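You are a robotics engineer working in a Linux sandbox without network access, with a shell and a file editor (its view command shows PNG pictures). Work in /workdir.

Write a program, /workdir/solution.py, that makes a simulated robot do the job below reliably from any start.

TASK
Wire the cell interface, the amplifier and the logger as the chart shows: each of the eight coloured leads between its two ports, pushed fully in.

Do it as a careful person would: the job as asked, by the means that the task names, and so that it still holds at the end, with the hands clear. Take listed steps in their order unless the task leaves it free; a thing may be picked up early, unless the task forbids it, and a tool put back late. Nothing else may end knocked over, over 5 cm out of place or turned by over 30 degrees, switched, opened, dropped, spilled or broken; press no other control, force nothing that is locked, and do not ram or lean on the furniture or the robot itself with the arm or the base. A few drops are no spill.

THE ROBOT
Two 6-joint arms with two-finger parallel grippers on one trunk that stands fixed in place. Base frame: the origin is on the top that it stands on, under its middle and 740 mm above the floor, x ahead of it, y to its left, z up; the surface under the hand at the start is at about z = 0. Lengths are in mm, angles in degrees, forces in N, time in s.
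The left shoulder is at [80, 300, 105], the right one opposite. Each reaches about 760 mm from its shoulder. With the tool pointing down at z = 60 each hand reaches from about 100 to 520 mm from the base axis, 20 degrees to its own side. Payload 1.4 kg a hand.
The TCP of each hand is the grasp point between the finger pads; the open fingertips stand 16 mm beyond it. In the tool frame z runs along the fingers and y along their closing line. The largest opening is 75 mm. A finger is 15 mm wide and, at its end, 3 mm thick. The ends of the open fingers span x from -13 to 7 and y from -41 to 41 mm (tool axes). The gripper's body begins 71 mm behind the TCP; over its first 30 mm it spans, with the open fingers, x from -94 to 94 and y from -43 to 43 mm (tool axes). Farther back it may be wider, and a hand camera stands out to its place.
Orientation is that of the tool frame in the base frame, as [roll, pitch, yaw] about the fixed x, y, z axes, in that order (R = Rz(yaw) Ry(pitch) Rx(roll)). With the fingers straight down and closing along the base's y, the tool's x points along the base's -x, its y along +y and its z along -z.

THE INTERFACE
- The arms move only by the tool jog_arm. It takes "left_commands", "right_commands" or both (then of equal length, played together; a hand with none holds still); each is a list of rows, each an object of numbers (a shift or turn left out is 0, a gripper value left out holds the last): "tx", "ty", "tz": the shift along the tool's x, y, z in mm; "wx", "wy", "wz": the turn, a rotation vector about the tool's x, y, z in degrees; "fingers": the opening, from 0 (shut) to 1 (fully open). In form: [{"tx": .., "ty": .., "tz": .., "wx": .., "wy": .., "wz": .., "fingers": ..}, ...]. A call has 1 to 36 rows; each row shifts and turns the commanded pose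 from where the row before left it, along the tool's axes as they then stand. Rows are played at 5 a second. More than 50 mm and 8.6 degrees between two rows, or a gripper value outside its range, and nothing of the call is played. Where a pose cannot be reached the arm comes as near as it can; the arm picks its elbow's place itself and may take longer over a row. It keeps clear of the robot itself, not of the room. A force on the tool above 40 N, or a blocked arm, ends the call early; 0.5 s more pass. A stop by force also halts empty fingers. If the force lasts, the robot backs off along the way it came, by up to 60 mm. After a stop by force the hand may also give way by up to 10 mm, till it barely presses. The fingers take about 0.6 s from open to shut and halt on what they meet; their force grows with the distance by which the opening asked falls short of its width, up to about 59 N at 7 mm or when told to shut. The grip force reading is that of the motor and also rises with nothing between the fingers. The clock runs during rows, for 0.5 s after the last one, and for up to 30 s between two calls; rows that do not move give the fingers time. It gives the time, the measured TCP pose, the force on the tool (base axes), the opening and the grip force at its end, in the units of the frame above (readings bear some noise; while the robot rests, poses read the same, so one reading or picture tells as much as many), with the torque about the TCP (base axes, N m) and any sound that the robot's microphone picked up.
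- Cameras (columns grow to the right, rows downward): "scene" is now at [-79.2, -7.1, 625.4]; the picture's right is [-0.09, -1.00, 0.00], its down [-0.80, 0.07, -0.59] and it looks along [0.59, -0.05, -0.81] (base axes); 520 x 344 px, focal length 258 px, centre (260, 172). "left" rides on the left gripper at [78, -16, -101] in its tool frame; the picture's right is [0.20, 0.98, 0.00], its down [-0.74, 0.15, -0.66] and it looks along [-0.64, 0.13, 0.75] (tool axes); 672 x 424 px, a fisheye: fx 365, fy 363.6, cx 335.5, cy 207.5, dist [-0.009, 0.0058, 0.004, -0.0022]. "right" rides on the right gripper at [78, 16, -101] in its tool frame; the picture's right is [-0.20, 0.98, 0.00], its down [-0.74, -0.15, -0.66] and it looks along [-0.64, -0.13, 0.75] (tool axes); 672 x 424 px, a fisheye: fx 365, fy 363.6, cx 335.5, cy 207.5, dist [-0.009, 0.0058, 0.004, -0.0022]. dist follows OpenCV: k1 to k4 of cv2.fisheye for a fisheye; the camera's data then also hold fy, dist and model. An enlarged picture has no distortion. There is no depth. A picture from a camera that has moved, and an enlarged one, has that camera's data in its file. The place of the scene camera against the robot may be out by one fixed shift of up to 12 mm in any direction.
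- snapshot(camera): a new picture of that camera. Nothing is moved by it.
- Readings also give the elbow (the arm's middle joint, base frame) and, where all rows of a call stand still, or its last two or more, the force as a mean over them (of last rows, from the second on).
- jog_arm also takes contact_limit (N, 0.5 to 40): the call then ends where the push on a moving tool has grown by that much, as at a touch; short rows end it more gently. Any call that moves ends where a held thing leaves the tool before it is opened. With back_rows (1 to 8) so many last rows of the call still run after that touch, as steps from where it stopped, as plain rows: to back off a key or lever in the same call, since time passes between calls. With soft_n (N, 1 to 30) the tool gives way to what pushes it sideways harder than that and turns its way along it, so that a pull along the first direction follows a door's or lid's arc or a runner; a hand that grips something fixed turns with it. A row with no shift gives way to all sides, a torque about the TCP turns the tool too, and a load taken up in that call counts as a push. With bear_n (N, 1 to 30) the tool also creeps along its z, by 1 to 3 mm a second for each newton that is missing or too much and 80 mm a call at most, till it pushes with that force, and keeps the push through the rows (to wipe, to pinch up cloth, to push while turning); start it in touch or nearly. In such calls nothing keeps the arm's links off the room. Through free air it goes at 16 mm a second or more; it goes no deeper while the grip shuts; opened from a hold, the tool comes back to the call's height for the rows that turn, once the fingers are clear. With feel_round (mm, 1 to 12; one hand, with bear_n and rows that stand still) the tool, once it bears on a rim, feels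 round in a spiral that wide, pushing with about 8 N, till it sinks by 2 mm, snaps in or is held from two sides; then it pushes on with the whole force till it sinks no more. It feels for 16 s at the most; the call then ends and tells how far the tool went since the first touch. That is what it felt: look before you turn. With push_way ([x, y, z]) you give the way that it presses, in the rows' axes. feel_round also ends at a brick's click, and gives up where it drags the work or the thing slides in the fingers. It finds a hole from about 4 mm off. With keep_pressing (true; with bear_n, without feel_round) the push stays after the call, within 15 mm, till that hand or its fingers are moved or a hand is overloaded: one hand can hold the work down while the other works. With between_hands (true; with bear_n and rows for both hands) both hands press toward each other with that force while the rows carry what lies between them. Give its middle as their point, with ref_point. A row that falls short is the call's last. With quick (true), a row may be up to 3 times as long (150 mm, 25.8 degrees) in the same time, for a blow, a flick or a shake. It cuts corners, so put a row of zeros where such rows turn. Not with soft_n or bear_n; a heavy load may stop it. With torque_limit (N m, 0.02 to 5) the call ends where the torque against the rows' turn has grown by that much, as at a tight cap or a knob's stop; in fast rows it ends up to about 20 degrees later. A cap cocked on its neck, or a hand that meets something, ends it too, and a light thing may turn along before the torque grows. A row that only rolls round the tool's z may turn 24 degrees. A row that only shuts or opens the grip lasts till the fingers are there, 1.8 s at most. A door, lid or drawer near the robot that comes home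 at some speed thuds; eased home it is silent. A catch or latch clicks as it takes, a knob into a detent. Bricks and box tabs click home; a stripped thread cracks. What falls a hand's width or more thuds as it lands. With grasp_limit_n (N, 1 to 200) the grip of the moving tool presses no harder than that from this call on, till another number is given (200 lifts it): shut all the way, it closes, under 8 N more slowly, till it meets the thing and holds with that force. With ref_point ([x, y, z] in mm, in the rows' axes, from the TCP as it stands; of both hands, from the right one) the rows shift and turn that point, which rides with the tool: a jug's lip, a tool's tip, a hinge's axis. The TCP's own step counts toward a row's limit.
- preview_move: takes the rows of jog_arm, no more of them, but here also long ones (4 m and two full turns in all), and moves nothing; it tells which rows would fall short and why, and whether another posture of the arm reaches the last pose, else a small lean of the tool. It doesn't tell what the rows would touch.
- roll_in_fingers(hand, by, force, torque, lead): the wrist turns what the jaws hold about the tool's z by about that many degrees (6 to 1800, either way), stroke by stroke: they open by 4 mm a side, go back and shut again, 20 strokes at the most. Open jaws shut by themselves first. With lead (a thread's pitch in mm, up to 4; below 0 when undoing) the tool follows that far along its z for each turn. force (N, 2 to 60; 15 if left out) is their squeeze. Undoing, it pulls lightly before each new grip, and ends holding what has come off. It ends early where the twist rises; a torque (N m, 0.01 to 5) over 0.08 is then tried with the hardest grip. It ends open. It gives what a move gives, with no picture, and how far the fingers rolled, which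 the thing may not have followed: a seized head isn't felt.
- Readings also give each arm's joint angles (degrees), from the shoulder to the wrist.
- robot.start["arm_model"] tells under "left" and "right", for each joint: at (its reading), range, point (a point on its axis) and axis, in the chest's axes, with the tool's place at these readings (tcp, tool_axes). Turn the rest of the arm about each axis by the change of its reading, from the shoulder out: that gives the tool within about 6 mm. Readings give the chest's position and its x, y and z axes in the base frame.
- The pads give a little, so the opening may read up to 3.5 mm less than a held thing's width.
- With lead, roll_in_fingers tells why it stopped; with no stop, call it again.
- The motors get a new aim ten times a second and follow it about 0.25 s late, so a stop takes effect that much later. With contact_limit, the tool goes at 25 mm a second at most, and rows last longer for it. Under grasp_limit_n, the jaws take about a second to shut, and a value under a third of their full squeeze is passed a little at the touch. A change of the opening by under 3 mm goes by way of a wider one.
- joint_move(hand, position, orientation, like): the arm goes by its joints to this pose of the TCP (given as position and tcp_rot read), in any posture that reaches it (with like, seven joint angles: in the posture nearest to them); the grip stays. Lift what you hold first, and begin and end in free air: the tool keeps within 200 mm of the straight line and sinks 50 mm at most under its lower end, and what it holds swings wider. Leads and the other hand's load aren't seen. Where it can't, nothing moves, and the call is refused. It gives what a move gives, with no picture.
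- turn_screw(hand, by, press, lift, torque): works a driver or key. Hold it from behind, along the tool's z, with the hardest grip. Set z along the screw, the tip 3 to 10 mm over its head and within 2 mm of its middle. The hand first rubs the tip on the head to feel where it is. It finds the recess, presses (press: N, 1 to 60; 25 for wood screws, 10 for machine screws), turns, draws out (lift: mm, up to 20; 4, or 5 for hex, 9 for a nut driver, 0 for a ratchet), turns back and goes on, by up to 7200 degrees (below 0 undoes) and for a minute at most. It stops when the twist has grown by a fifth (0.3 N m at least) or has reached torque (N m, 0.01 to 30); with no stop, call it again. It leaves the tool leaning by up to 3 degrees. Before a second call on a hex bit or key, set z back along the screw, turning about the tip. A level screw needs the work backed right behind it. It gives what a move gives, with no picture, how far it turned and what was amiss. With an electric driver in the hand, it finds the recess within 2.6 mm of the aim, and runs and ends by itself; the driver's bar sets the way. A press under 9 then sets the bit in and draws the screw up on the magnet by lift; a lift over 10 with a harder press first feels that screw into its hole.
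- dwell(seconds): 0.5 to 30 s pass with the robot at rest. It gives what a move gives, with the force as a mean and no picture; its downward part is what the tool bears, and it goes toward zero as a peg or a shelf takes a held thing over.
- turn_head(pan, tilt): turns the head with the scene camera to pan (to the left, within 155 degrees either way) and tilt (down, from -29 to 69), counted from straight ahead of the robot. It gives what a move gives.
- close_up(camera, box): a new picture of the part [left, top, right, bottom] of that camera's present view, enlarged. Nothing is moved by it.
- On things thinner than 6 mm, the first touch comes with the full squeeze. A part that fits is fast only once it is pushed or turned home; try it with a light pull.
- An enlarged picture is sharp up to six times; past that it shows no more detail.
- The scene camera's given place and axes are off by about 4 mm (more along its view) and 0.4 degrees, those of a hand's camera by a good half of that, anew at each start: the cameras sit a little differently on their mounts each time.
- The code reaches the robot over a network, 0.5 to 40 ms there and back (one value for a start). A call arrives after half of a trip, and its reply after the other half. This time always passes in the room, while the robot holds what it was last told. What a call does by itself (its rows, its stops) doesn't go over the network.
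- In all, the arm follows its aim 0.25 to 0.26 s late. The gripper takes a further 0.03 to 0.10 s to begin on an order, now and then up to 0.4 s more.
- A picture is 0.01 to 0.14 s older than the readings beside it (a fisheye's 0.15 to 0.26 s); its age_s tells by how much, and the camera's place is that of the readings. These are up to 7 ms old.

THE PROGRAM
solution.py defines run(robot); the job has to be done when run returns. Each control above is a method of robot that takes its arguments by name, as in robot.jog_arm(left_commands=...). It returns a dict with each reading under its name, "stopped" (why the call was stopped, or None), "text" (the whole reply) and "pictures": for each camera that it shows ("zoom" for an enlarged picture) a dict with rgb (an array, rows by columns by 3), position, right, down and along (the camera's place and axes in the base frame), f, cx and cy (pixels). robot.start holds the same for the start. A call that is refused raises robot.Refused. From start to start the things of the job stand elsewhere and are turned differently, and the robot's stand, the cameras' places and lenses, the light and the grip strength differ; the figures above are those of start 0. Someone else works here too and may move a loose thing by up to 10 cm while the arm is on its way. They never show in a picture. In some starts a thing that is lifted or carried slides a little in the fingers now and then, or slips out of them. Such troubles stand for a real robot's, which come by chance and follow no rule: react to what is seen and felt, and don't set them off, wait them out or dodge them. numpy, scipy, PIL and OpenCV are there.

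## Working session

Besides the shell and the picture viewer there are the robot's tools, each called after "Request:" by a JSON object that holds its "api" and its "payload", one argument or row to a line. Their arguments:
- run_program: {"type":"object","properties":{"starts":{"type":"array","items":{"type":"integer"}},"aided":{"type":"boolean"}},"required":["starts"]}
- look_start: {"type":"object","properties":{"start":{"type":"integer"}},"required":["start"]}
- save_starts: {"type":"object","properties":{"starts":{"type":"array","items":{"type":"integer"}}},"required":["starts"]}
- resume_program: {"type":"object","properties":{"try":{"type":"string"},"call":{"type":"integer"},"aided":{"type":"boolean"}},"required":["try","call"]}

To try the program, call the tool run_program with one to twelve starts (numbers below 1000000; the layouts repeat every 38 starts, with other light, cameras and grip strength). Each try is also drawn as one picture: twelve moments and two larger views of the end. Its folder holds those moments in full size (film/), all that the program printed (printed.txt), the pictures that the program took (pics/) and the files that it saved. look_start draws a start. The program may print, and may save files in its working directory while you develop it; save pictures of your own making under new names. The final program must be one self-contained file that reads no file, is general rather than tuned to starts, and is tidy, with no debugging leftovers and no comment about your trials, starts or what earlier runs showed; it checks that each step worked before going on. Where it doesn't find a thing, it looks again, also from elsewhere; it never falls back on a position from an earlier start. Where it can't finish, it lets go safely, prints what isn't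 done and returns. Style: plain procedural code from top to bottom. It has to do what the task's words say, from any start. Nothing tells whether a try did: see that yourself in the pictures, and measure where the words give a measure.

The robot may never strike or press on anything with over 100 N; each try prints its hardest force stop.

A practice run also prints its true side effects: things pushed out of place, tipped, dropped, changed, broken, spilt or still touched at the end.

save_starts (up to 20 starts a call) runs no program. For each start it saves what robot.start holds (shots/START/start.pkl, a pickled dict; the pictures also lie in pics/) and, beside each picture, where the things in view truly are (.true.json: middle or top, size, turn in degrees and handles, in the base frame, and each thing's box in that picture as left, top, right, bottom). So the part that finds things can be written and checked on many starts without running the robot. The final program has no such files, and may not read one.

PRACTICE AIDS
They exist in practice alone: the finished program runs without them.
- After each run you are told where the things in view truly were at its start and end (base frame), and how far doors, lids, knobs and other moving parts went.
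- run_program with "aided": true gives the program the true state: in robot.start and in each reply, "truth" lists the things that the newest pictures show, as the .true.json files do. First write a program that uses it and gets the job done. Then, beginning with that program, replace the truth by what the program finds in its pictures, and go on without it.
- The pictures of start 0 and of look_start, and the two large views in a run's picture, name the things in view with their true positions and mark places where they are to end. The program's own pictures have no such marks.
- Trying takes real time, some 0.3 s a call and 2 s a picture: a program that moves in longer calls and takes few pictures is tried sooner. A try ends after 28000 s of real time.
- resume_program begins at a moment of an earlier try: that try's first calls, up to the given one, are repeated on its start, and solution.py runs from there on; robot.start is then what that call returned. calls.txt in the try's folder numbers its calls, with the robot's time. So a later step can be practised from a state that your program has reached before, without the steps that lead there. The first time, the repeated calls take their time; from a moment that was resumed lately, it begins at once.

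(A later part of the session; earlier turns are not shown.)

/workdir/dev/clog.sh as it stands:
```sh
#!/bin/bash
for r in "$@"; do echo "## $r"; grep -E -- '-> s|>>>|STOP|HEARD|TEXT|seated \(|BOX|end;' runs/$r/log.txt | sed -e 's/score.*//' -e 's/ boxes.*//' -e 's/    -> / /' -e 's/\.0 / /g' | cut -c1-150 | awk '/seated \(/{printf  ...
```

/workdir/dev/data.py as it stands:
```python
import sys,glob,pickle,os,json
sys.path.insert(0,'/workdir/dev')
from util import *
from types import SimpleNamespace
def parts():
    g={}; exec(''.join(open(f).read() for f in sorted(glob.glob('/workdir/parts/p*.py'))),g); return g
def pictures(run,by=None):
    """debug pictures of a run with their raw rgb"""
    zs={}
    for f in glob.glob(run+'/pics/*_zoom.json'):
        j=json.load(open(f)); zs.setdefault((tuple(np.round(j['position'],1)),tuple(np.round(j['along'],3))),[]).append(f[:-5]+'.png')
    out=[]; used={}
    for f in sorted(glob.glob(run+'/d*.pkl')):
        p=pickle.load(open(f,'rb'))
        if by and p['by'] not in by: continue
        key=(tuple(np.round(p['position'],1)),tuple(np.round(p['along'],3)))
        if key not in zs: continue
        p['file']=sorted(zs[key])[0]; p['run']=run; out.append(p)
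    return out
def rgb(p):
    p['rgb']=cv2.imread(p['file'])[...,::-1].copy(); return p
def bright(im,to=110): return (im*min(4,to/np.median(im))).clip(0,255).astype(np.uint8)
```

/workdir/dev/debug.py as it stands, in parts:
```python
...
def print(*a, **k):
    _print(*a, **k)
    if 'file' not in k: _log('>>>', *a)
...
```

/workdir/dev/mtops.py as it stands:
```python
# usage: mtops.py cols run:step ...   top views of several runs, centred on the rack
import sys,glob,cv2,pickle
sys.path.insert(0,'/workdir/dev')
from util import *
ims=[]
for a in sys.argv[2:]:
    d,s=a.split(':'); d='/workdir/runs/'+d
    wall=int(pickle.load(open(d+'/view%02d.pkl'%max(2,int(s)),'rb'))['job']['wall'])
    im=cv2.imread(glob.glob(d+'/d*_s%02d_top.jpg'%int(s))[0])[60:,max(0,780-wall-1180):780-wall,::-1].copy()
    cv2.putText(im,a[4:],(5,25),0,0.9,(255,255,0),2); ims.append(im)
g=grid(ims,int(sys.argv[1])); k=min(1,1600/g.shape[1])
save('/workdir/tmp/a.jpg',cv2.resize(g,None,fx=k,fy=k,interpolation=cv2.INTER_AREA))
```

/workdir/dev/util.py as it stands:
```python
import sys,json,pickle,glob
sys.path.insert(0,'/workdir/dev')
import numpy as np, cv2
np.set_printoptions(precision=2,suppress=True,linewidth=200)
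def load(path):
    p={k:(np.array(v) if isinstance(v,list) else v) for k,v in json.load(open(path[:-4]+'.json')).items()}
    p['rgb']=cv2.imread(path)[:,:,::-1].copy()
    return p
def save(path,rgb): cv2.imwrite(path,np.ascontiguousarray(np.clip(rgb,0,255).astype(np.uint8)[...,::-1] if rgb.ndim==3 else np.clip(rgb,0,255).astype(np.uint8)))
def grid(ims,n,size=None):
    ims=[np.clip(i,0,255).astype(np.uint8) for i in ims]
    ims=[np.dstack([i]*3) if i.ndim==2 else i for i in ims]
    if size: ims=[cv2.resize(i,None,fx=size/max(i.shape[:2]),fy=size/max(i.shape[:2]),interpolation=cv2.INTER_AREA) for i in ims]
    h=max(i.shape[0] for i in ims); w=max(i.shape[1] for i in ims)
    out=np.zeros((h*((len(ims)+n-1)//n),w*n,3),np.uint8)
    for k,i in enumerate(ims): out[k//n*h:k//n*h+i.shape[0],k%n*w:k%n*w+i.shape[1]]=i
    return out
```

```bash
cd /workdir && cat > dev/land4.py <<'E'
# landing errors of all flights, worst first
import sys,re,glob,numpy as np
rows=[]
for pat in sys.argv[1:]:
  for f in sorted(glob.glob('runs/%s/log.txt'%pat)):
    L=open(f).read().split('\n')
    for i,a in enumerate(L):
        m=re.search(r'-> s(\d+) (\w+) \[ *([-\d.]+) +([-\d.]+)\] (-?\d+) (left|right) grasp (\S+ \S+) cost \d+ (.*) land (-?\d+) (-?\d+) (-?\d+)',a)
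        if not m: continue
        j=next((j for j in range(i+1,len(L)) if '== step' in L[j]),None)
        if j is None or any('>>>' in l for l in L[i:j]): continue
        piv=next((l.split('pivot')[1] for l in L[i:j] if 'bring pivot' in l),'')
        P=[(float(x),float(y),float(h)) for x,y,h in re.findall(m[2][:3]+r'\((-?\d+),(-?\d+),(-?\d+)',L[j])]
        plan=np.array([int(m[9]),int(m[10])])
        if not P:
            rows.append((999 if 'port' in m[8] else -1,f[5:-8],m[1],m[2],m[6],m[7],m[8][:12],plan,None,piv)); continue
        p=min(P,key=lambda p:np.hypot(*(p[:2]-plan)))
        rows.append((round(np.hypot(*(p[:2]-plan))),f[5:-8],m[1],m[2],m[6],m[7],m[8][:12],plan,p,piv))
rows.sort(key=lambda r:-r[0]); print(len(rows),np.percentile([r[0] for r in rows if r[0]>=0],[50,75,90,95]))
for r in rows[:25]: print(*r)
E
python dev/land4.py '045_*' '044_*' '043_*'; dev/clog.sh 045_start68 045_start73 045_start71 045_start41 | cut -c1-130
```

```text
150 [20.  28.5 40.6 59.3]
999 045_start94 13 white right 0 42 port (1, 6) [ 280 -542] None  [ 167.2 -130.1    7. ]
159 045_start43 15 yellow left 0 42 port (0, 2) [201  27] (72.0, 120.0, -138.0)  [174.8  69.4   7. ]
147 045_start71 10 purple right 0 42 port (1, 4) [ 195 -457] (334.0, -504.0, -54.0)  [256.3 -38.3   7. ]
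125 045_start42 11 black right 0 42 port (1, 7) [ 219 -504] (160.0, -394.0, -96.0)  [ 217.7 -166.7    7. ]
109 045_start68 22 yellow right 166 42 MOVE to [ 19 [190 200] (296.0, 173.0, 66.0)  [128.6 212.7   7. ]
63 045_start48 6 red left -12 42 port (0, 0) [ 190 -112] (154.0, -60.0, -78.0)  [295.3   8.9   7. ]
60 045_start68 19 green right 0 42 port (1, 2) [162 146] (221.0, 134.0, 63.0)  [ 132.  -239.5    7. ]
59 045_start68 10 blue right 0 42 port (1, 5) [ 238 -456] (262.0, -402.0, -63.0)  [ 302.5 -144.8    7. ]
56 045_start68 5 orange right 0 42 port (0, 1) [ 242 -106] (191.0, -130.0, -102.0)  [ 294.3 -127.7    7. ]
55 045_start69 14 green left -24 42 port (0, 3) [283 502] (230.0, 516.0, 96.0)  [ 152.9 -205.7    7. ]
50 044_start60 5 blue right 24 42 port (1, 5) [173 -17] (210.0, -50.0, 102.0)  [ 364.3 -249.4    7. ]
46 044_start30 9 blue right 0 42 port (1, 5) [ 238 -456] (240.0, -410.0, -69.0)  [ 225.1 -459.1    7. ]
41 045_start44 15 white left 0 42 MOVE to [ 23 [230 200] (190.0, 189.0, 102.0)  [128.5 465.6   7. ]
41 045_start94 11 orange right 0 42 port (1, 0) [245 165] (284.0, 153.0, 63.0)  [ 263.1 -165.3    7. ]
40 045_start41 20 green left 194 42 MOVE to [190 [ 190 -100] (228.0, -87.0, -84.0)  [ 149.  -207.9    7. ]
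39 045_start75 11 white right 0 42 port (1, 6) [ 224 -474] (188.0, -458.0, -93.0)  [198.4 -46.8   7. ]
37 045_start41 9 black right 0 42 port (1, 7) [ 358 -364] (324.0, -350.0, -48.0)  [ 174.3 -298.6    7. ]
37 045_start48 14 green right 12 42 port (1, 2) [159  97] (196.0, 102.0, 78.0)  [ 154.2 -414.1    7. ]
36 045_start102 4 blue right 0 42 port (1, 5) [ 299 -507] (290.0, -472.0, -54.0)  [ 331.9 -258.4    7. ]
36 045_start75 15 yellow right 0 42 port (1, 3) [204 111] (238.0, 124.0, 84.0)  [123.9 -24.1   7. ]
35 043_start60 2 red left 12 42 port (1, 1) [231 130] (252.0, 158.0, 87.0)  [414.6 235.7   7. ]
35 043_start60 6 blue right 24 42 port (1, 5) [173 -17] (206.0, -28.0, 99.0)  [ 364.3 -248.9    7. ]
33 045_start41 11 red left 0 42 port (0, 0) [146  94] (134.0, 63.0, -96.0)  [203.6  89.4   7. ]
33 045_start41 21 green left 0 4 MOVE to [190 [190 507] (219.0, 492.0, 81.0)  [223.3 -37.3   7. ]
33 045_start44 18 yellow left -24 42 port (1, 3) [188 100] (202.0, 130.0, 99.0)  [128.6 197.2   7. ]
## 045_start68

[42 t49] s2 red [277. 378.] 93 left grasp 0 42 cost 2559 port (0, 0) land 224 -73 -69 cpu 2.6 =>13.63
[83 t108] s3 red [231. -56.] -63 left grasp 0 42 cost 1 port (1, 1)  cpu 0.7 =>13.58
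[120 t153] s4 blue [ 384. -510.] -78 right grasp 0 4 cost 2560 MOVE to [ 230. -150.] 90 land 230 -507 -90 cpu 1.2
[147 t203] s5 orange [ 256. -430.] -96 right grasp 0 42 cost 2710 port (0, 1) land 242 -106 -65 cpu 2.2 =>13.41
[188 t261] s6 orange [ 191. -130.] -102 left grasp 0 42 cost 16 port (1, 0)  cpu 1.6
[196 t279] >>> orange lead: something is under the fingers
[208 t286] s7 orange [ 191. -130.] -102 left grasp -24 42 cost 317 port (1, 0)  cpu 1.3
[216 t304] >>> orange lead: something is under the fingers
[228 t312] s8 orange [ 191. -130.] -102 right grasp 180 42 cost 575 MOVE to [222.2 -92.9] -70  cpu 1.4
[236 t328] >>> orange lead: something is under the fingers
[248 t335] s9 orange [ 191. -130.] -102 left grasp 24 42 cost 772 port (1, 0)  cpu 1.3 =>13.43
[286 t382] s10 blue [ 274. -473.] -81 right grasp 0 42 cost 2581 port (1, 5) land 238 -456 -65 cpu 1.2 =>13.30
[325 t439] s11 blue [ 262. -402.] -63 right grasp 0 42 cost 0 port (0, 4)  cpu 1.1 =>13.44
[365 t491] s12 purple [186.  14.] -93 left grasp 0 42 cost 3103 port (0, 5) land 277 281 57 cpu 2.3 =>13.56
[402 t546] s13 purple [298. 276.] 51 left grasp 0 42 cost 1 port (1, 4)  cpu 0.7 =>13.38
[442 t598] s14 black [ 144. -121.] 102 right grasp 0 42 cost 3121 port (1, 7) land 308 -511 -49 cpu 2.2 =>13.59
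[479 t654] s15 black [ 278. -510.] -51 right grasp 0 42 cost 0 port (2, 1)  cpu 0.7 =>13.31
[517 t701] s16 white [235. 380.] 87 left grasp 0 42 cost 3187 MOVE to [137.6 -94.8] -105 land 230 250 75 cpu 1.2
[543 t746] s17 white [210. 254.] 78 right grasp 0 42 cost 3203 port (1, 6) land 254 -489 -61 cpu 1.0 =>12.98
[583 t807] s18 white [ 262. -474.] -51 right grasp 0 42 cost 1 port (2, 0)  cpu 0.9 =>12.91
[626 t856] s19 green [ 142. -544.] -84 right grasp 0 42 cost 3381 port (1, 2) land 162 146 81 cpu 1.2 =>13.06
[665 t915] s20 green [199.  89.] 84 right grasp 28 42 cost 1014 DRAW to [147.   34.9] 84  cpu 2.1
[688 t946] s21 green [144.  87.] 90 right grasp 0 42 cost 56 port (0, 3)  cpu 0.7 =>13.47
[727 t995] s22 yellow [ 41. -82.] -105 right grasp 166 42 cost 3942 MOVE to [ 190. -157.] -90 land 190 200 90 cpu 1.3
[753 t1042] s23 yellow [ 193. -164.] -90 left grasp 0 42 cost 2898 port (0, 2) land 313 369 49 cpu 2.0 =>13.29
[790 t1102] s24 yellow [343. 366.] 42 left grasp 0 42 cost 1 port (1, 3)  cpu 1.0 =>13.71 =>13.49 =>13.48 =>13.29 =>13.55 =>13.52 
[862 t1201] >>> all eight leads are fully in
[862 t1201] end; real 1501 s, cpu 146 s
## 045_start73

[44 t50] s2 red [320.  90.] -96 left grasp 0 42 cost 2330 port (0, 0) land 193 90 -81 cpu 3.3 =>13.69
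[84 t111] s3 red [194.  90.] -81 left grasp 0 42 cost 1 port (1, 1)  cpu 0.7 =>13.40
[122 t155] s4 blue [ 365. -386.] -87 right grasp 12 42 cost 2479 port (1, 5) land 216 -292 -81 cpu 1.7 =>13.60
[165 t215] s5 blue [ 221. -301.] -87 left grasp 0 42 cost 39 port (0, 4)  cpu 0.8
[167 t225] >>> blue lead: there is no room for the hand
[179 t236] s6 blue [ 221. -301.] -87 left grasp 24 42 cost 379 port (0, 4)  cpu 1.6
[181 t247] >>> blue lead: there is no room for the hand
[193 t258] s7 blue [ 221. -301.] -87 right grasp 0 22 cost 662 MOVE to [ 252.1 -251.8] -77  cpu 1.5
[218 t293] s8 blue [ 247. -254.] -54 left grasp 0 42 cost 395 port (0, 4)  cpu 1.1 =>13.50
[256 t342] s9 orange [ 294. -356.] -87 right grasp 0 42 cost 2602 port (1, 0) land 270 -141 -69 cpu 2.0 =>13.31
[296 t399] s10 orange [ 276. -138.] -75 left grasp 0 42 cost 1 port (0, 1)  cpu 1.2 =>13.50
[333 t446] s11 white [291. 445.] 84 left grasp 0 42 cost 2705 port (2, 0) land 188 78 81 cpu 1.2 =>12.31
[374 t502] s12 white [177.  81.] 99 right grasp 0 42 cost 0 port (1, 6)  cpu 0.7 =>13.01
[413 t549] s13 purple [236. 462.] 90 left grasp 0 42 cost 2794 port (0, 5) land 260 439 69 cpu 1.2 =>13.16
[451 t605] s14 purple [274. 432.] 66 left grasp 0 42 cost 0 port (1, 4)  cpu 0.7 =>12.97
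[488 t652] s15 black [222.  20.] 90 right grasp 0 42 cost 2864 port (1, 7) land 364 -356 -49 cpu 2.4 =>13.77
[526 t709] s16 black [ 348. -338.] -42 right grasp 0 42 cost 1 port (2, 1)  cpu 0.9 =>13.70
[565 t756] s17 green [186. -89.] 93 right grasp 0 42 cost 3161 MOVE to [ 270. -350.] -75 land 178 -5 105 cpu 1.5
[592 t811] s18 yellow [180. 469.] 78 left grasp 0 42 cost 3284 port (0, 2) land 196 29 -81 cpu 2.9 =>13.23
[630 t869] s19 yellow [189.  46.] -84 left grasp 0 42 cost 1 port (1, 3)  cpu 0.9 =>13.47
[670 t915] s20 green [174. -14.] 90 right grasp 0 42 cost 3301 MOVE to [ 270. -300.] -75 land 178 45 105 cpu 1.4
[697 t965] s21 green [ 270. -302.] -63 right grasp 0 42 cost 3388 port (1, 2) land 196 -188 -85 cpu 1.5 =>12.97
[736 t1027] s22 green [ 203. -209.] -99 left grasp 0 42 cost 0 port (0, 3)  cpu 0.8 =>13.55 =>13.55 =>13.47 =>13.45 =>13.53 =>13.3
[806 t1120] >>> all eight leads are fully in
[806 t1120] end; real 1434 s, cpu 146 s
## 045_start71

[42 t46] s2 red [436. 294.] 78 left grasp -24 42 cost 2071 port (1, 1) land 198 123 85 cpu 3.5 =>13.52
[83 t106] s3 red [220. 125.] 78 right grasp 0 42 cost 60 port (0, 0)  cpu 0.8 =>13.79
[122 t152] s4 blue [ 421. -544.] -81 right grasp 24 42 cost 2089 port (1, 5) land 197 -6 85 cpu 1.4 =>13.62
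[162 t210] s5 blue [209. -14.] 87 right grasp 0 42 cost 1 port (0, 4)  cpu 0.8 =>13.44
[202 t257] s6 black [ 339. -670.] -93 right grasp 0 42 cost 2260 port (1, 7) land 361 -561 -49 cpu 1.6 =>13.80
[242 t315] s7 black [ 362. -542.] -48 right grasp 0 42 cost 0 port (2, 1)  cpu 0.6 =>13.61
[280 t360] s8 orange [ 250. -574.] -99 right grasp 0 42 cost 2650 port (1, 0) land 197 154 85 cpu 2.1 =>13.39
[319 t417] s9 orange [216. 136.] 78 right grasp 0 42 cost 1 port (0, 1)  cpu 0.7 =>13.53
[358 t464] s10 purple [232. 266.] 93 right grasp 0 42 cost 2791 port (1, 4) land 195 -457 -85 cpu 2.3 =>13.25
[401 t526] s11 purple [ 334. -504.] -54 right grasp 0 42 cost 1 port (0, 5)  cpu 1.3
[409 t546] >>> purple lead: the fingers shut on 18.1 mm
[422 t554] s12 purple [ 331. -504.] -60 right grasp -24 42 cost 314 port (0, 5)  cpu 1.0
[430 t574] >>> purple lead: the fingers shut on 18.1 mm
[443 t582] s13 purple [ 330. -498.] -60 right grasp 24 42 cost 634 port (0, 5)  cpu 1.1 =>13.61
[480 t632] s14 white [304. 298.] 81 left grasp 0 42 cost 3119 MOVE to [177.6 -94.8] -105 land 270 250 75 cpu 1.2
[507 t680] s15 green [ 135. -511.] -96 right grasp 0 42 cost 3191 port (1, 2) land 195 89 85 cpu 2.3 =>13.32
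[547 t741] s16 green [217.  74.] 78 right grasp 0 42 cost 6 port (0, 3)  cpu 0.7 =>13.63
[584 t786] s17 white [251. 244.] 72 right grasp 0 42 cost 3186 port (1, 6) land 231 -533 -77 cpu 1.4 =>12.98
[622 t844] s18 white [ 238. -529.] -69 right grasp 0 42 cost 0 port (2, 0)  cpu 0.8 =>12.96
[662 t891] s19 yellow [  68. -134.] -96 left grasp -28 42 cost 3804 MOVE to [ 177.6 -144.8] -105 land 270 200 75 cpu 2.2
[688 t937] s20 yellow [247. 193.] 84 right grasp 0 42 cost 3015 port (1, 3) land 195 -426 -85 cpu 3.3 =>13.53
[728 t997] s21 yellow [ 176. -434.] -99 right grasp 0 42 cost 0 port (0, 2)  cpu 2.0 =>13.36 =>13.51 =>13.43 =>13.22 =>13.48 =>13.
[799 t1093] >>> all eight leads are fully in
[799 t1093] end; real 1372 s, cpu 138 s
## 045_start41

[42 t50] s2 orange [ 419. -440.] -72 right grasp 0 42 cost 2187 port (1, 0) land 252 -148 -73 cpu 4.2 =>13.23
[90 t132] s3 orange [ 252. -144.] -90 left grasp 0 42 cost 1 port (0, 1)  cpu 1.9 =>13.14
[131 t183] s4 red [398. 458.] 84 left grasp 0 4 cost 2378 MOVE to [230.  50.] -90 land 230 407 90 cpu 2.0
[158 t232] s5 blue [ 330. -354.] -84 right grasp 0 42 cost 2624 MOVE to [177.6  -5.2] 105 land 270 -350 -75 cpu 3.0
[185 t280] s6 purple [264. 494.] 87 left grasp 0 42 cost 2730 port (0, 5) land 276 -89 -65 cpu 1.8 =>13.62
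[224 t337] s7 purple [278. -72.] -63 left grasp 0 42 cost 15 port (1, 4)  cpu 0.7 =>13.17
[261 t380] s8 white [302. 484.] 81 left grasp 0 42 cost 2887 MOVE to [ 270. -250.] -75 land 178 95 105 cpu 0.9
[287 t424] s9 black [234.   1.] 75 right grasp 0 42 cost 3016 port (1, 7) land 358 -364 -49 cpu 6.7 =>13.48
[325 t485] s10 black [ 324. -350.] -48 right grasp 0 42 cost 0 port (2, 1)  cpu 2.1 =>13.27
[363 t531] s11 red [230. 402.] 75 left grasp 0 42 cost 3056 port (0, 0) land 146 94 -89 cpu 3.4 =>13.09
[405 t590] s12 red [134.  63.] -96 left grasp -12 42 cost 32 port (1, 1)  cpu 0.7 =>13.48
[441 t633] s13 yellow [176. 464.] 93 left grasp 0 42 cost 3089 port (0, 2) land 337 513 49 cpu 4.0 =>13.09
[484 t698] s14 yellow [334. 496.] 45 left grasp 0 42 cost 1 port (1, 3)  cpu 2.0 =>13.68
[521 t746] s15 white [159.  66.] 102 right grasp 0 42 cost 3100 port (1, 6) land 322 -340 -57 cpu 3.9 =>12.89
[559 t804] s16 white [ 310. -312.] -48 right grasp 0 42 cost 1 port (2, 0)  cpu 0.7 =>13.07
[595 t847] s17 blue [ 260. -353.] -60 right grasp 0 42 cost 3233 port (1, 5) land 210 -300 -81 cpu 2.9 =>13.14
[637 t909] s18 blue [ 230. -314.] -78 right grasp 0 42 cost 340 MOVE to [ 280.8 -240.8] -70  cpu 2.1
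[662 t946] s19 blue [ 281. -247.] -51 left grasp 0 42 cost 49 port (0, 4)  cpu 1.3 =>12.88
[702 t1000] s20 green [56. 84.] 108 left grasp 194 42 cost 4108 MOVE to [190. 257.] 90 land 190 -100 -90 cpu 1.5
[728 t1046] s21 green [196. 260.] 96 left grasp 0 4 cost 3322 MOVE to [190. 150.] -90 land 190 507 90 cpu 1.2
[756 t1105] s22 green [219. 492.] 81 left grasp 0 42 cost 3094 port (0, 3) land 231 489 73 cpu 1.1 =>13.53
[795 t1162] s23 green [222. 469.] 72 left grasp 0 42 cost 1 port (1, 2)  cpu 0.9 =>13.36 =>13.34 =>13.26 =>13.27 =>13.50 =>12.94 =
[866 t1255] >>> all eight leads are fully in
[866 t1255] end; real 1543 s, cpu 158 s
```

```bash
cd /workdir && python dev/mtops.py 2 045_start43:15 045_start43:16 045_start71:10 045_start71:11 045_start42:11 045_start42:12 045_start68:22 045_start68:23
```

```text
(no output)
```

View /workdir/tmp/a.jpg

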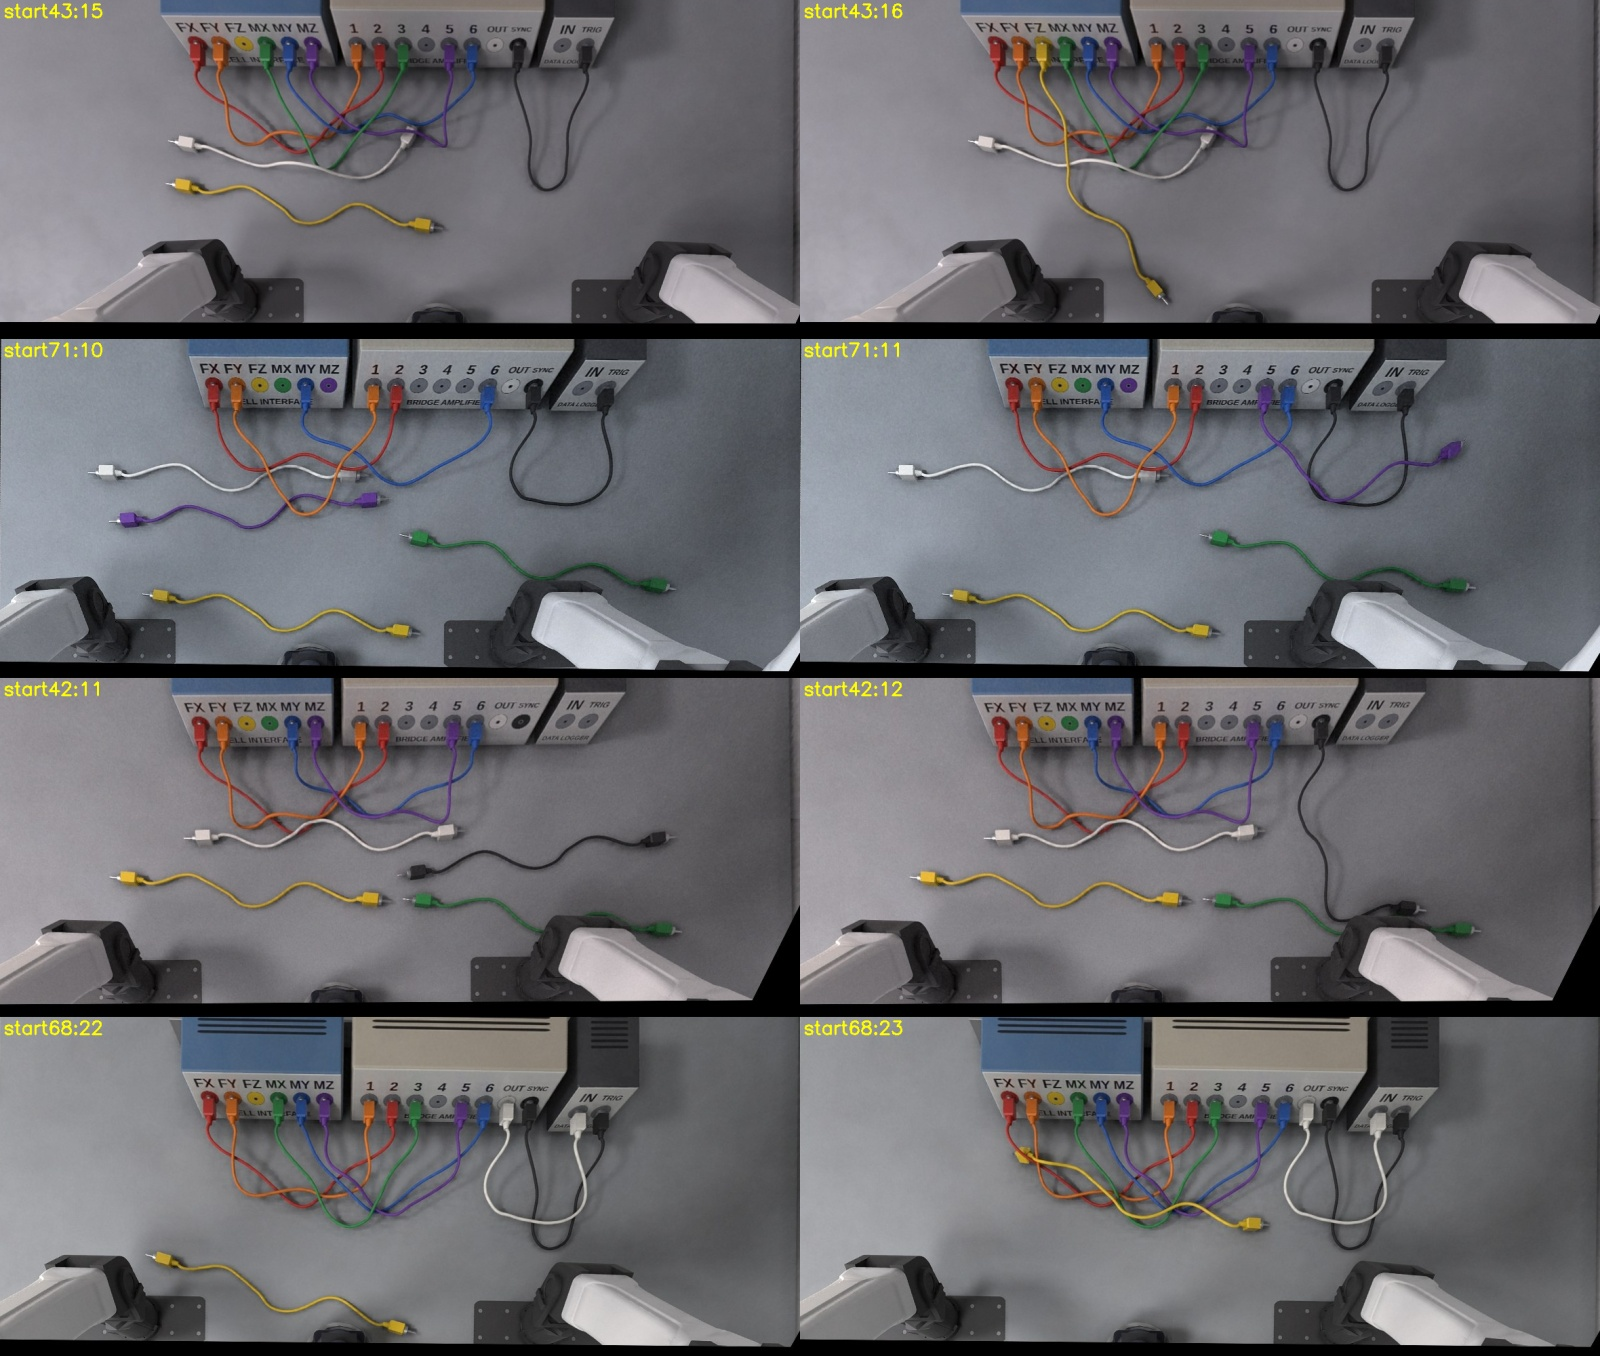

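```bash
cd /workdir && python dev/dry.py 045_start43:15 045_start71:10 045_start42:11 045_start68:22; for a in "43 15" "71 10" "42 11" "94 13"; do set -- $a; grep -A7 -- "-> s$2 " runs/045_start$1/log.txt | cut -c1-170; done
```

```text
045_start43:15 yellow [224. 370.] 81 left (0, 42) cost 3029 (0, 2) pick_plug False [359. 268.] (array([201.,  27.]), -85) cpu 1.2 3.7
   rows 1 cpu 0.1 z 71
   rows 67 cpu 0.3 z 84 151 210 264 287 335 418 417 348 334 290 239 145 83
045_start71:10 purple [232. 266.] 96 right (0, 42) cost 2791 (1, 4) pick_plug False [ 353. -216.] (array([ 195., -457.]), -85) cpu 1.0 1.9
   rows 1 cpu 0.0 z 71
   rows 80 cpu 0.2 z 88 173 243 287 333 418 420 417 417 416 417 346 330 289 221 130
045_start42:11 black [ 261. -468.] -81 right (0, 42) cost 2809 (1, 7) pick_plug False [ 358. -256.] (array([ 219., -504.]), -81) cpu 1.0 0.9
   rows 1 cpu 0.0 z 71
   rows 79 cpu 0.3 z 94 189 242 275 292 377 417 413 417 417 400 346 320 272 204 116
045_start68:22 yellow [ 41. -82.] -105 right (166, 42) cost 3943 None pick_plug False [ 190. -157.] (array([190., 200.]), 90) cpu 1.0 1.2
   rows 1 cpu 0.0 z 71
   rows 68 cpu 1.0 z 91 175 259 342 410 405 350 342 305 244 151 125 136 107
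[531 t728]    -> s15 yellow [224. 371.] 81 left grasp 0 42 cost 3029 port (0, 2) land 201 27 -85 cpu 2.7
[533 t739]   lying off [-1.6  2.2  1.8  0.7 -0.9 -0.4] score 0.78
[539 t747]   shut 12.6 off [-0.1 -0.1 -0.3] z 8.8
[539 t747]   bring pivot [174.8  69.4   7. ]
[544 t765]   port (0, 2) off [ 1.  -0.5  0.5  0.1 -0.2  0.1] share 1.00
[544 t765]   tip [-19.9   2.2  10.5] rot [ 0.   0.9 -0.1] slip [-0.4  0.8 -0.5  0.5] sh 0.67 1.00
[547 t767]   tip [-4.8  0.6 -0.1] rot [ 0.  -0.1  0.1] slip [ 0.1  0.  -0.  -0. ] sh 0.69 1.00
[548 t770]   PRESS 8 3  read [8.4 0.9 0.3] [0.2 0.  0.2] F [-6.5  0.8  0.5]
[358 t464]    -> s10 purple [232. 266.] 93 right grasp 0 42 cost 2791 port (1, 4) land 195 -457 -85 cpu 2.3
[360 t475]   lying off [ 2.8  1.   2.6  0.5 -1.2  1.9] score 0.69
[366 t482]   shut 12.7 off [-1.2 -0.9 -0.8] z 9.6
[366 t482]   bring pivot [256.3 -38.3   7. ]
[372 t502]   port (1, 4) off [ 0.3  0.3 -0.6 -0.1  0.2 -0. ] share 1.00
[372 t502]   tip [-19.8  -1.3  11.5] rot [0.1 0.6 0.5] slip [-0.2 -1.6 -0.6  0.5] sh 0.69 1.00
[375 t505]   tip [-5.9  1.3 -0.7] rot [-0.1  0.7 -0.1] slip [-0.4  0.   0.1  0.1] sh 0.67 1.00
[378 t507]   tip [-5.1  0.3 -0.2] rot [ 0.1  0.1 -0.1] slip [ 0.3 -0.  -0.  -0.2] sh 0.64 1.00
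[412 t592]    -> s11 black [ 260. -468.] -81 right grasp 0 42 cost 2810 port (1, 7) land 219 -504 -81 cpu 1.1
[414 t601]   lying off [ 2.5 -0.3 -0.9 -0.3  0.1 -1.5] score 0.70
[420 t609]   shut 12.8 off [-0.3 -0.  -0.5] z 6.1
[420 t609]   bring pivot [ 217.7 -166.7    7. ]
[426 t629]   port (1, 7) off [-1.   1.6  0.2 -0.1 -0.2 -0.2] share 1.00
[426 t629]   tip [-17.7  -1.9  12.9] rot [ 1.  -0.2  0.2] slip [ 0.2 -0.2  0.5 -0.6] sh 0.67 1.00
[427 t631]   settle <lambda> 1.0 -> 1.7
[429 t632]   tip [-6.8  0.5 -0.2] rot [-0.  -0.3 -0. ] slip [-0.2  0.   0.1 -0.2] sh 0.69 1.00
[465 t629]    -> s13 white [179. 180.] 84 right grasp 0 42 cost 3183 port (1, 6) land 280 -542 -65 cpu 0.8
[467 t639]   lying off [-0.9  3.7  3.1  0.8 -0.5  5.1] score 0.66
[473 t647]   shut 12.8 off [-0.3 -0.1 -0.3] z 10.1
[473 t647]   bring pivot [ 167.2 -130.1    7. ]
[479 t667]   port (1, 6) off [ 0.2  1.1 -0.2  0.  -0.1  0.4] share 0.93
[479 t667]   tip [-21.4  -0.6  14. ] rot [ 0.   0.5 -0.2] slip [-0.4 -0.5  0.3  0.4] sh 0.59 0.93
[482 t670]   tip [-5.6  0.8 -1.7] rot [-0.1  1.  -0.4] slip [ 0.1  0.  -0.2  0.9] sh 0.60 0.99
[485 t672]   tip [-5.5 -0.3 -0.6] rot [ 0.1  0.2 -0.4] slip [-0.  -0.   0.1 -0.2] sh 0.60 1.00
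```

View /workdir/tmp/a.jpg

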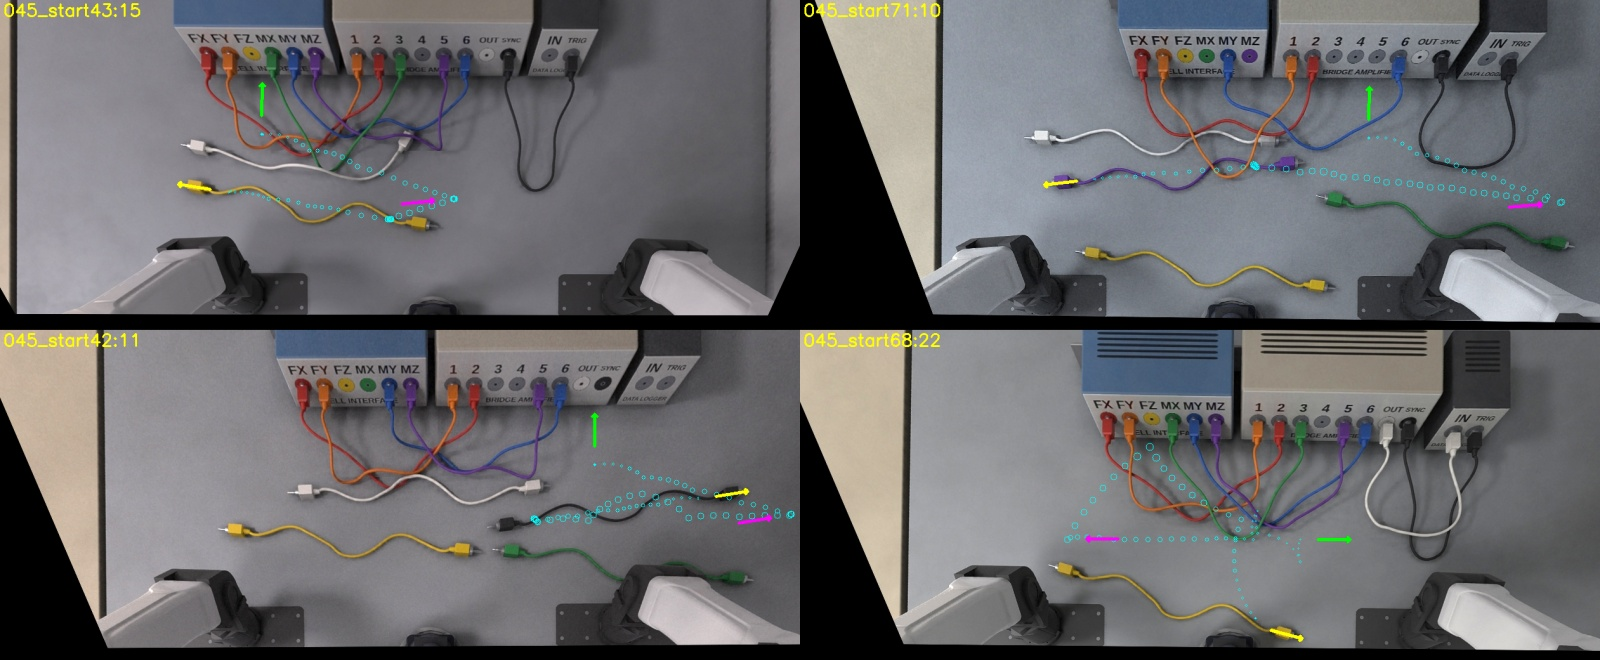

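```bash
cd /workdir && sed -n '536,566p' runs/045_start43/calls.txt | cut -c1-150; sed -n '418,430p' runs/045_start42/calls.txt | cut -c1-150; cp solution.py tmp/solution_045.py; cat > solution.py <<'E'
import cv2
def run(robot):
    for k in range(3):
        p = robot.snapshot(camera='scene')['pictures']['scene']
        cv2.imwrite('snap%d.png' % k, p['rgb'][..., ::-1])
        robot.dwell(seconds=0.5)
E
```

```text
536 743.3 s joint_move
537 744.6 s dwell
538 745.9 s jog_arm
539 747.2 s jog_arm
540 748.8 s jog_arm
541 756.9 s jog_arm
542 763.8 s jog_arm
543 765.0 s jog_arm
544 765.0 s close_up
545 766.2 s joint_move
546 767.4 s dwell
547 767.5 s close_up
548 769.7 s jog_arm
549 769.8 s close_up
550 771.2 s jog_arm
551 772.1 s jog_arm
552 773.1 s jog_arm
553 774.0 s jog_arm
554 775.4 s jog_arm
555 776.5 s jog_arm
556 777.9 s jog_arm
557 779.4 s jog_arm
558 779.5 s close_up
559 785.3 s jog_arm
560 786.4 s turn_head
561 786.5 s snapshot
562 786.5 s close_up
563 786.5 s close_up
564 786.6 s close_up
565 786.6 s close_up
566 786.7 s close_up
418 606.1 s dwell
419 607.5 s jog_arm
420 608.8 s jog_arm
421 610.4 s jog_arm
422 618.4 s jog_arm
423 626.1 s jog_arm
424 628.3 s jog_arm
425 629.4 s jog_arm
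426 629.5 s close_up
427 630.6 s joint_move
428 631.8 s dwell
429 631.9 s close_up
430 634.4 s jog_arm
```

Request:
{"api": "resume_program", "payload": {
  "try": "045_start43",
  "call": 541
}}

```text
start 43: the program ran to its end; ended at 760 s after 6 calls; force stops 0; side effects: sc yellow a is still touched; picture: runs/046_start43/film.png
truly, at the start (base frame, mm): yellow lead middle [201.0, 197.0, 3.0]; yellow plug middle [229.0, 378.0, 7.0], turned -85.0 degrees; yellow plug middle [171.0, 17.0, 7.0], turned -120.0 degrees; purple lead middle [264.0, 343.0, 3.0]; purple plug middle [271.0, 526.0, 7.0], turned -78.0 degrees; purple plug middle [255.0, 161.0, 7.0], turned -114.0 degrees; white lead middle [382.0, 245.0, 5.0]; white plug middle [401.0, 428.0, 7.0], turned -85.0 degrees; white plug middle [386.0, 63.0, 7.0], turned 57.0 degrees; red lead middle [356.0, 324.0, 3.0]; red plug middle [354.0, 506.0, 7.0], turned -72.0 degrees; red plug middle [355.0, 141.0, 7.0], turned 106.0 degrees; green lead middle [234.0, -296.0, 3.0]; green plug middle [226.0, -110.0, 7.0], turned -9.0 degrees; green plug middle [305.0, -466.0, 7.0], turned -141.0 degrees; black lead middle [213.0, -117.0, 3.0]
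truly, at the end (base frame, mm): yellow lead middle [184.0, -42.0, 271.0]; yellow plug middle [237.0, -69.0, 437.0], turned -41.0 degrees; yellow plug middle [164.0, -51.0, 83.0], turned 150.0 degrees; purple lead middle [319.0, 62.0, 26.0]; purple plug middle [399.0, 175.0, 42.0], turned 80.0 degrees; purple plug middle [399.0, -15.0, 42.0], turned -103.0 degrees; white lead middle [257.0, 196.0, 16.0]; white plug middle [291.0, 374.0, 7.0], turned 170.0 degrees; white plug middle [307.0, 41.0, 7.0], turned 59.0 degrees; red lead middle [324.0, 208.0, 23.0]; red plug middle [399.0, 335.0, 42.0], turned -50.0 degrees; red plug middle [399.0, 81.0, 42.0], turned 116.0 degrees; green lead middle [307.0, 151.0, 30.0]; green plug middle [399.0, 239.0, 42.0], turned 74.0 degrees; black lead middle [298.0, -160.0, 22.0]; black plug middle [399.0, -111.0, 42.0], turned 71.0 degrees
```

Request:
{"api": "resume_program", "payload": {
  "try": "045_start43",
  "call": 542
}}

```text
start 43: the program ran to its end; ended at 767 s after 6 calls; force stops 0; side effects: sc yellow a is still touched; picture: runs/047_start43/film.png
truly, at the start (base frame, mm): yellow lead middle [201.0, 197.0, 3.0]; yellow plug middle [229.0, 378.0, 7.0], turned -85.0 degrees; yellow plug middle [171.0, 17.0, 7.0], turned -120.0 degrees; purple lead middle [264.0, 343.0, 3.0]; purple plug middle [271.0, 526.0, 7.0], turned -78.0 degrees; purple plug middle [255.0, 161.0, 7.0], turned -114.0 degrees; white lead middle [382.0, 245.0, 5.0]; white plug middle [401.0, 428.0, 7.0], turned -85.0 degrees; white plug middle [386.0, 63.0, 7.0], turned 57.0 degrees; red lead middle [356.0, 324.0, 3.0]; red plug middle [354.0, 506.0, 7.0], turned -72.0 degrees; red plug middle [355.0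, 141.0, 7.0], turned 106.0 degrees; green lead middle [234.0, -296.0, 3.0]; green plug middle [226.0, -110.0, 7.0], turned -9.0 degrees; green plug middle [305.0, -466.0, 7.0], turned -141.0 degrees; black lead middle [213.0, -117.0, 3.0]
truly, at the end (base frame, mm): yellow lead middle [247.0, 181.0, 28.0]; yellow plug middle [365.0, 273.0, 70.0], turned -145.0 degrees; yellow plug middle [236.0, 17.0, 7.0], turned -130.0 degrees; purple lead middle [319.0, 62.0, 26.0]; purple plug middle [399.0, 175.0, 42.0], turned 80.0 degrees; purple plug middle [399.0, -15.0, 42.0], turned -103.0 degrees; white lead middle [246.0, 197.0, 7.0]; white plug middle [277.0, 377.0, 7.0], turned -108.0 degrees; white plug middle [307.0, 41.0, 7.0], turned 59.0 degrees; red lead middle [324.0, 208.0, 23.0]; red plug middle [399.0, 335.0, 42.0], turned -52.0 degrees; red plug middle [399.0, 81.0, 42.0], turned 116.0 degrees; green lead middle [307.0, 151.0, 30.0]; green plug middle [399.0, 49.0, 42.0], turned -18.0 degrees; green plug middle [399.0, 239.0, 42.0], turned 91.0 degrees; black lead middle [298.0, -160.0, 22.0]
```

Request:
{"api": "resume_program", "payload": {
  "try": "045_start43",
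  "call": 559
}}

```text
start 43: the program ran to its end; ended at 789 s after 6 calls; force stops 0; side effects: none; picture: runs/048_start43/film.png
truly, at the start (base frame, mm): yellow lead middle [201.0, 197.0, 3.0]; yellow plug middle [229.0, 378.0, 7.0], turned -85.0 degrees; yellow plug middle [171.0, 17.0, 7.0], turned -120.0 degrees; purple lead middle [264.0, 343.0, 3.0]; purple plug middle [271.0, 526.0, 7.0], turned -78.0 degrees; purple plug middle [255.0, 161.0, 7.0], turned -114.0 degrees; white lead middle [382.0, 245.0, 5.0]; white plug middle [401.0, 428.0, 7.0], turned -85.0 degrees; white plug middle [386.0, 63.0, 7.0], turned 57.0 degrees; red lead middle [356.0, 324.0, 3.0]; red plug middle [354.0, 506.0, 7.0], turned -72.0 degrees; red plug middle [355.0, 141.0, 7.0], turned 106.0 degrees; green lead middle [234.0, -296.0, 3.0]; green plug middle [226.0, -110.0, 7.0], turned -9.0 degrees; green plug middle [305.0, -466.0, 7.0], turned -141.0 degrees; black lead middle [213.0, -117.0, 3.0]
truly, at the end (base frame, mm): yellow lead middle [264.0, 181.0, 26.0]; yellow plug middle [399.0, 271.0, 42.0], turned -166.0 degrees; yellow plug middle [235.0, 16.0, 7.0], turned -73.0 degrees; purple lead middle [319.0, 62.0, 26.0]; purple plug middle [399.0, 175.0, 42.0], turned 82.0 degrees; purple plug middle [399.0, -15.0, 42.0], turned -103.0 degrees; white lead middle [252.0, 198.0, 12.0]; white plug middle [283.0, 378.0, 10.0], turned 174.0 degrees; white plug middle [307.0, 41.0, 7.0], turned 59.0 degrees; red lead middle [324.0, 208.0, 23.0]; red plug middle [399.0, 335.0, 42.0], turned -53.0 degrees; red plug middle [399.0, 81.0, 42.0], turned 116.0 degrees; green lead middle [307.0, 151.0, 30.0]; green plug middle [399.0, 49.0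, 42.0], turned -19.0 degrees; green plug middle [399.0, 239.0, 42.0], turned 97.0 degrees; black lead middle [298.0, -160.0, 22.0]
```

```bash
cd /workdir && grep "== step 1[5-9]" runs/045_start43/log.txt | cut -c1-200; ls runs | tail -3
```

```text
[531 t728] == step 15 seated 12 plugs whi(288,368,75|1.80) whi(292,44,-36|1.61) yel(224,371,81|2.18) yel(167,20,-99|2.17)
[569 t785] == step 16 seated 13 plugs yel(72,120,-138|2.26)
[612 t837] == step 17 seated 14 plugs whi(288,366,75|1.83) whi(293,44,-33|1.61)
[650 t891] == step 18 seated 15 plugs whi(189,180,111|1.96)
046_start43
047_start43
048_start43
```

```bash
cd /workdir && cp tmp/solution_045.py solution.py && python - <<'E'
import glob,cv2,numpy as np
rows=[]
for r,s in (('43','15'),('42','11'),('94','13'),('71','10')):
    fs=sorted(glob.glob(f'runs/045_start{r}/d*_s{s}_sight_both.jpg')); fi=sorted(glob.glob(f'runs/045_start{r}/d*_s{s}_inspect.jpg'))
    rows.append(np.hstack([cv2.resize(cv2.imread(f),(380,380)) for f in (fs[0],fs[1],fs[-1],fi[0])]))
cv2.imwrite('tmp/a.jpg',np.vstack(rows))
E
```

```text
(no output)
```

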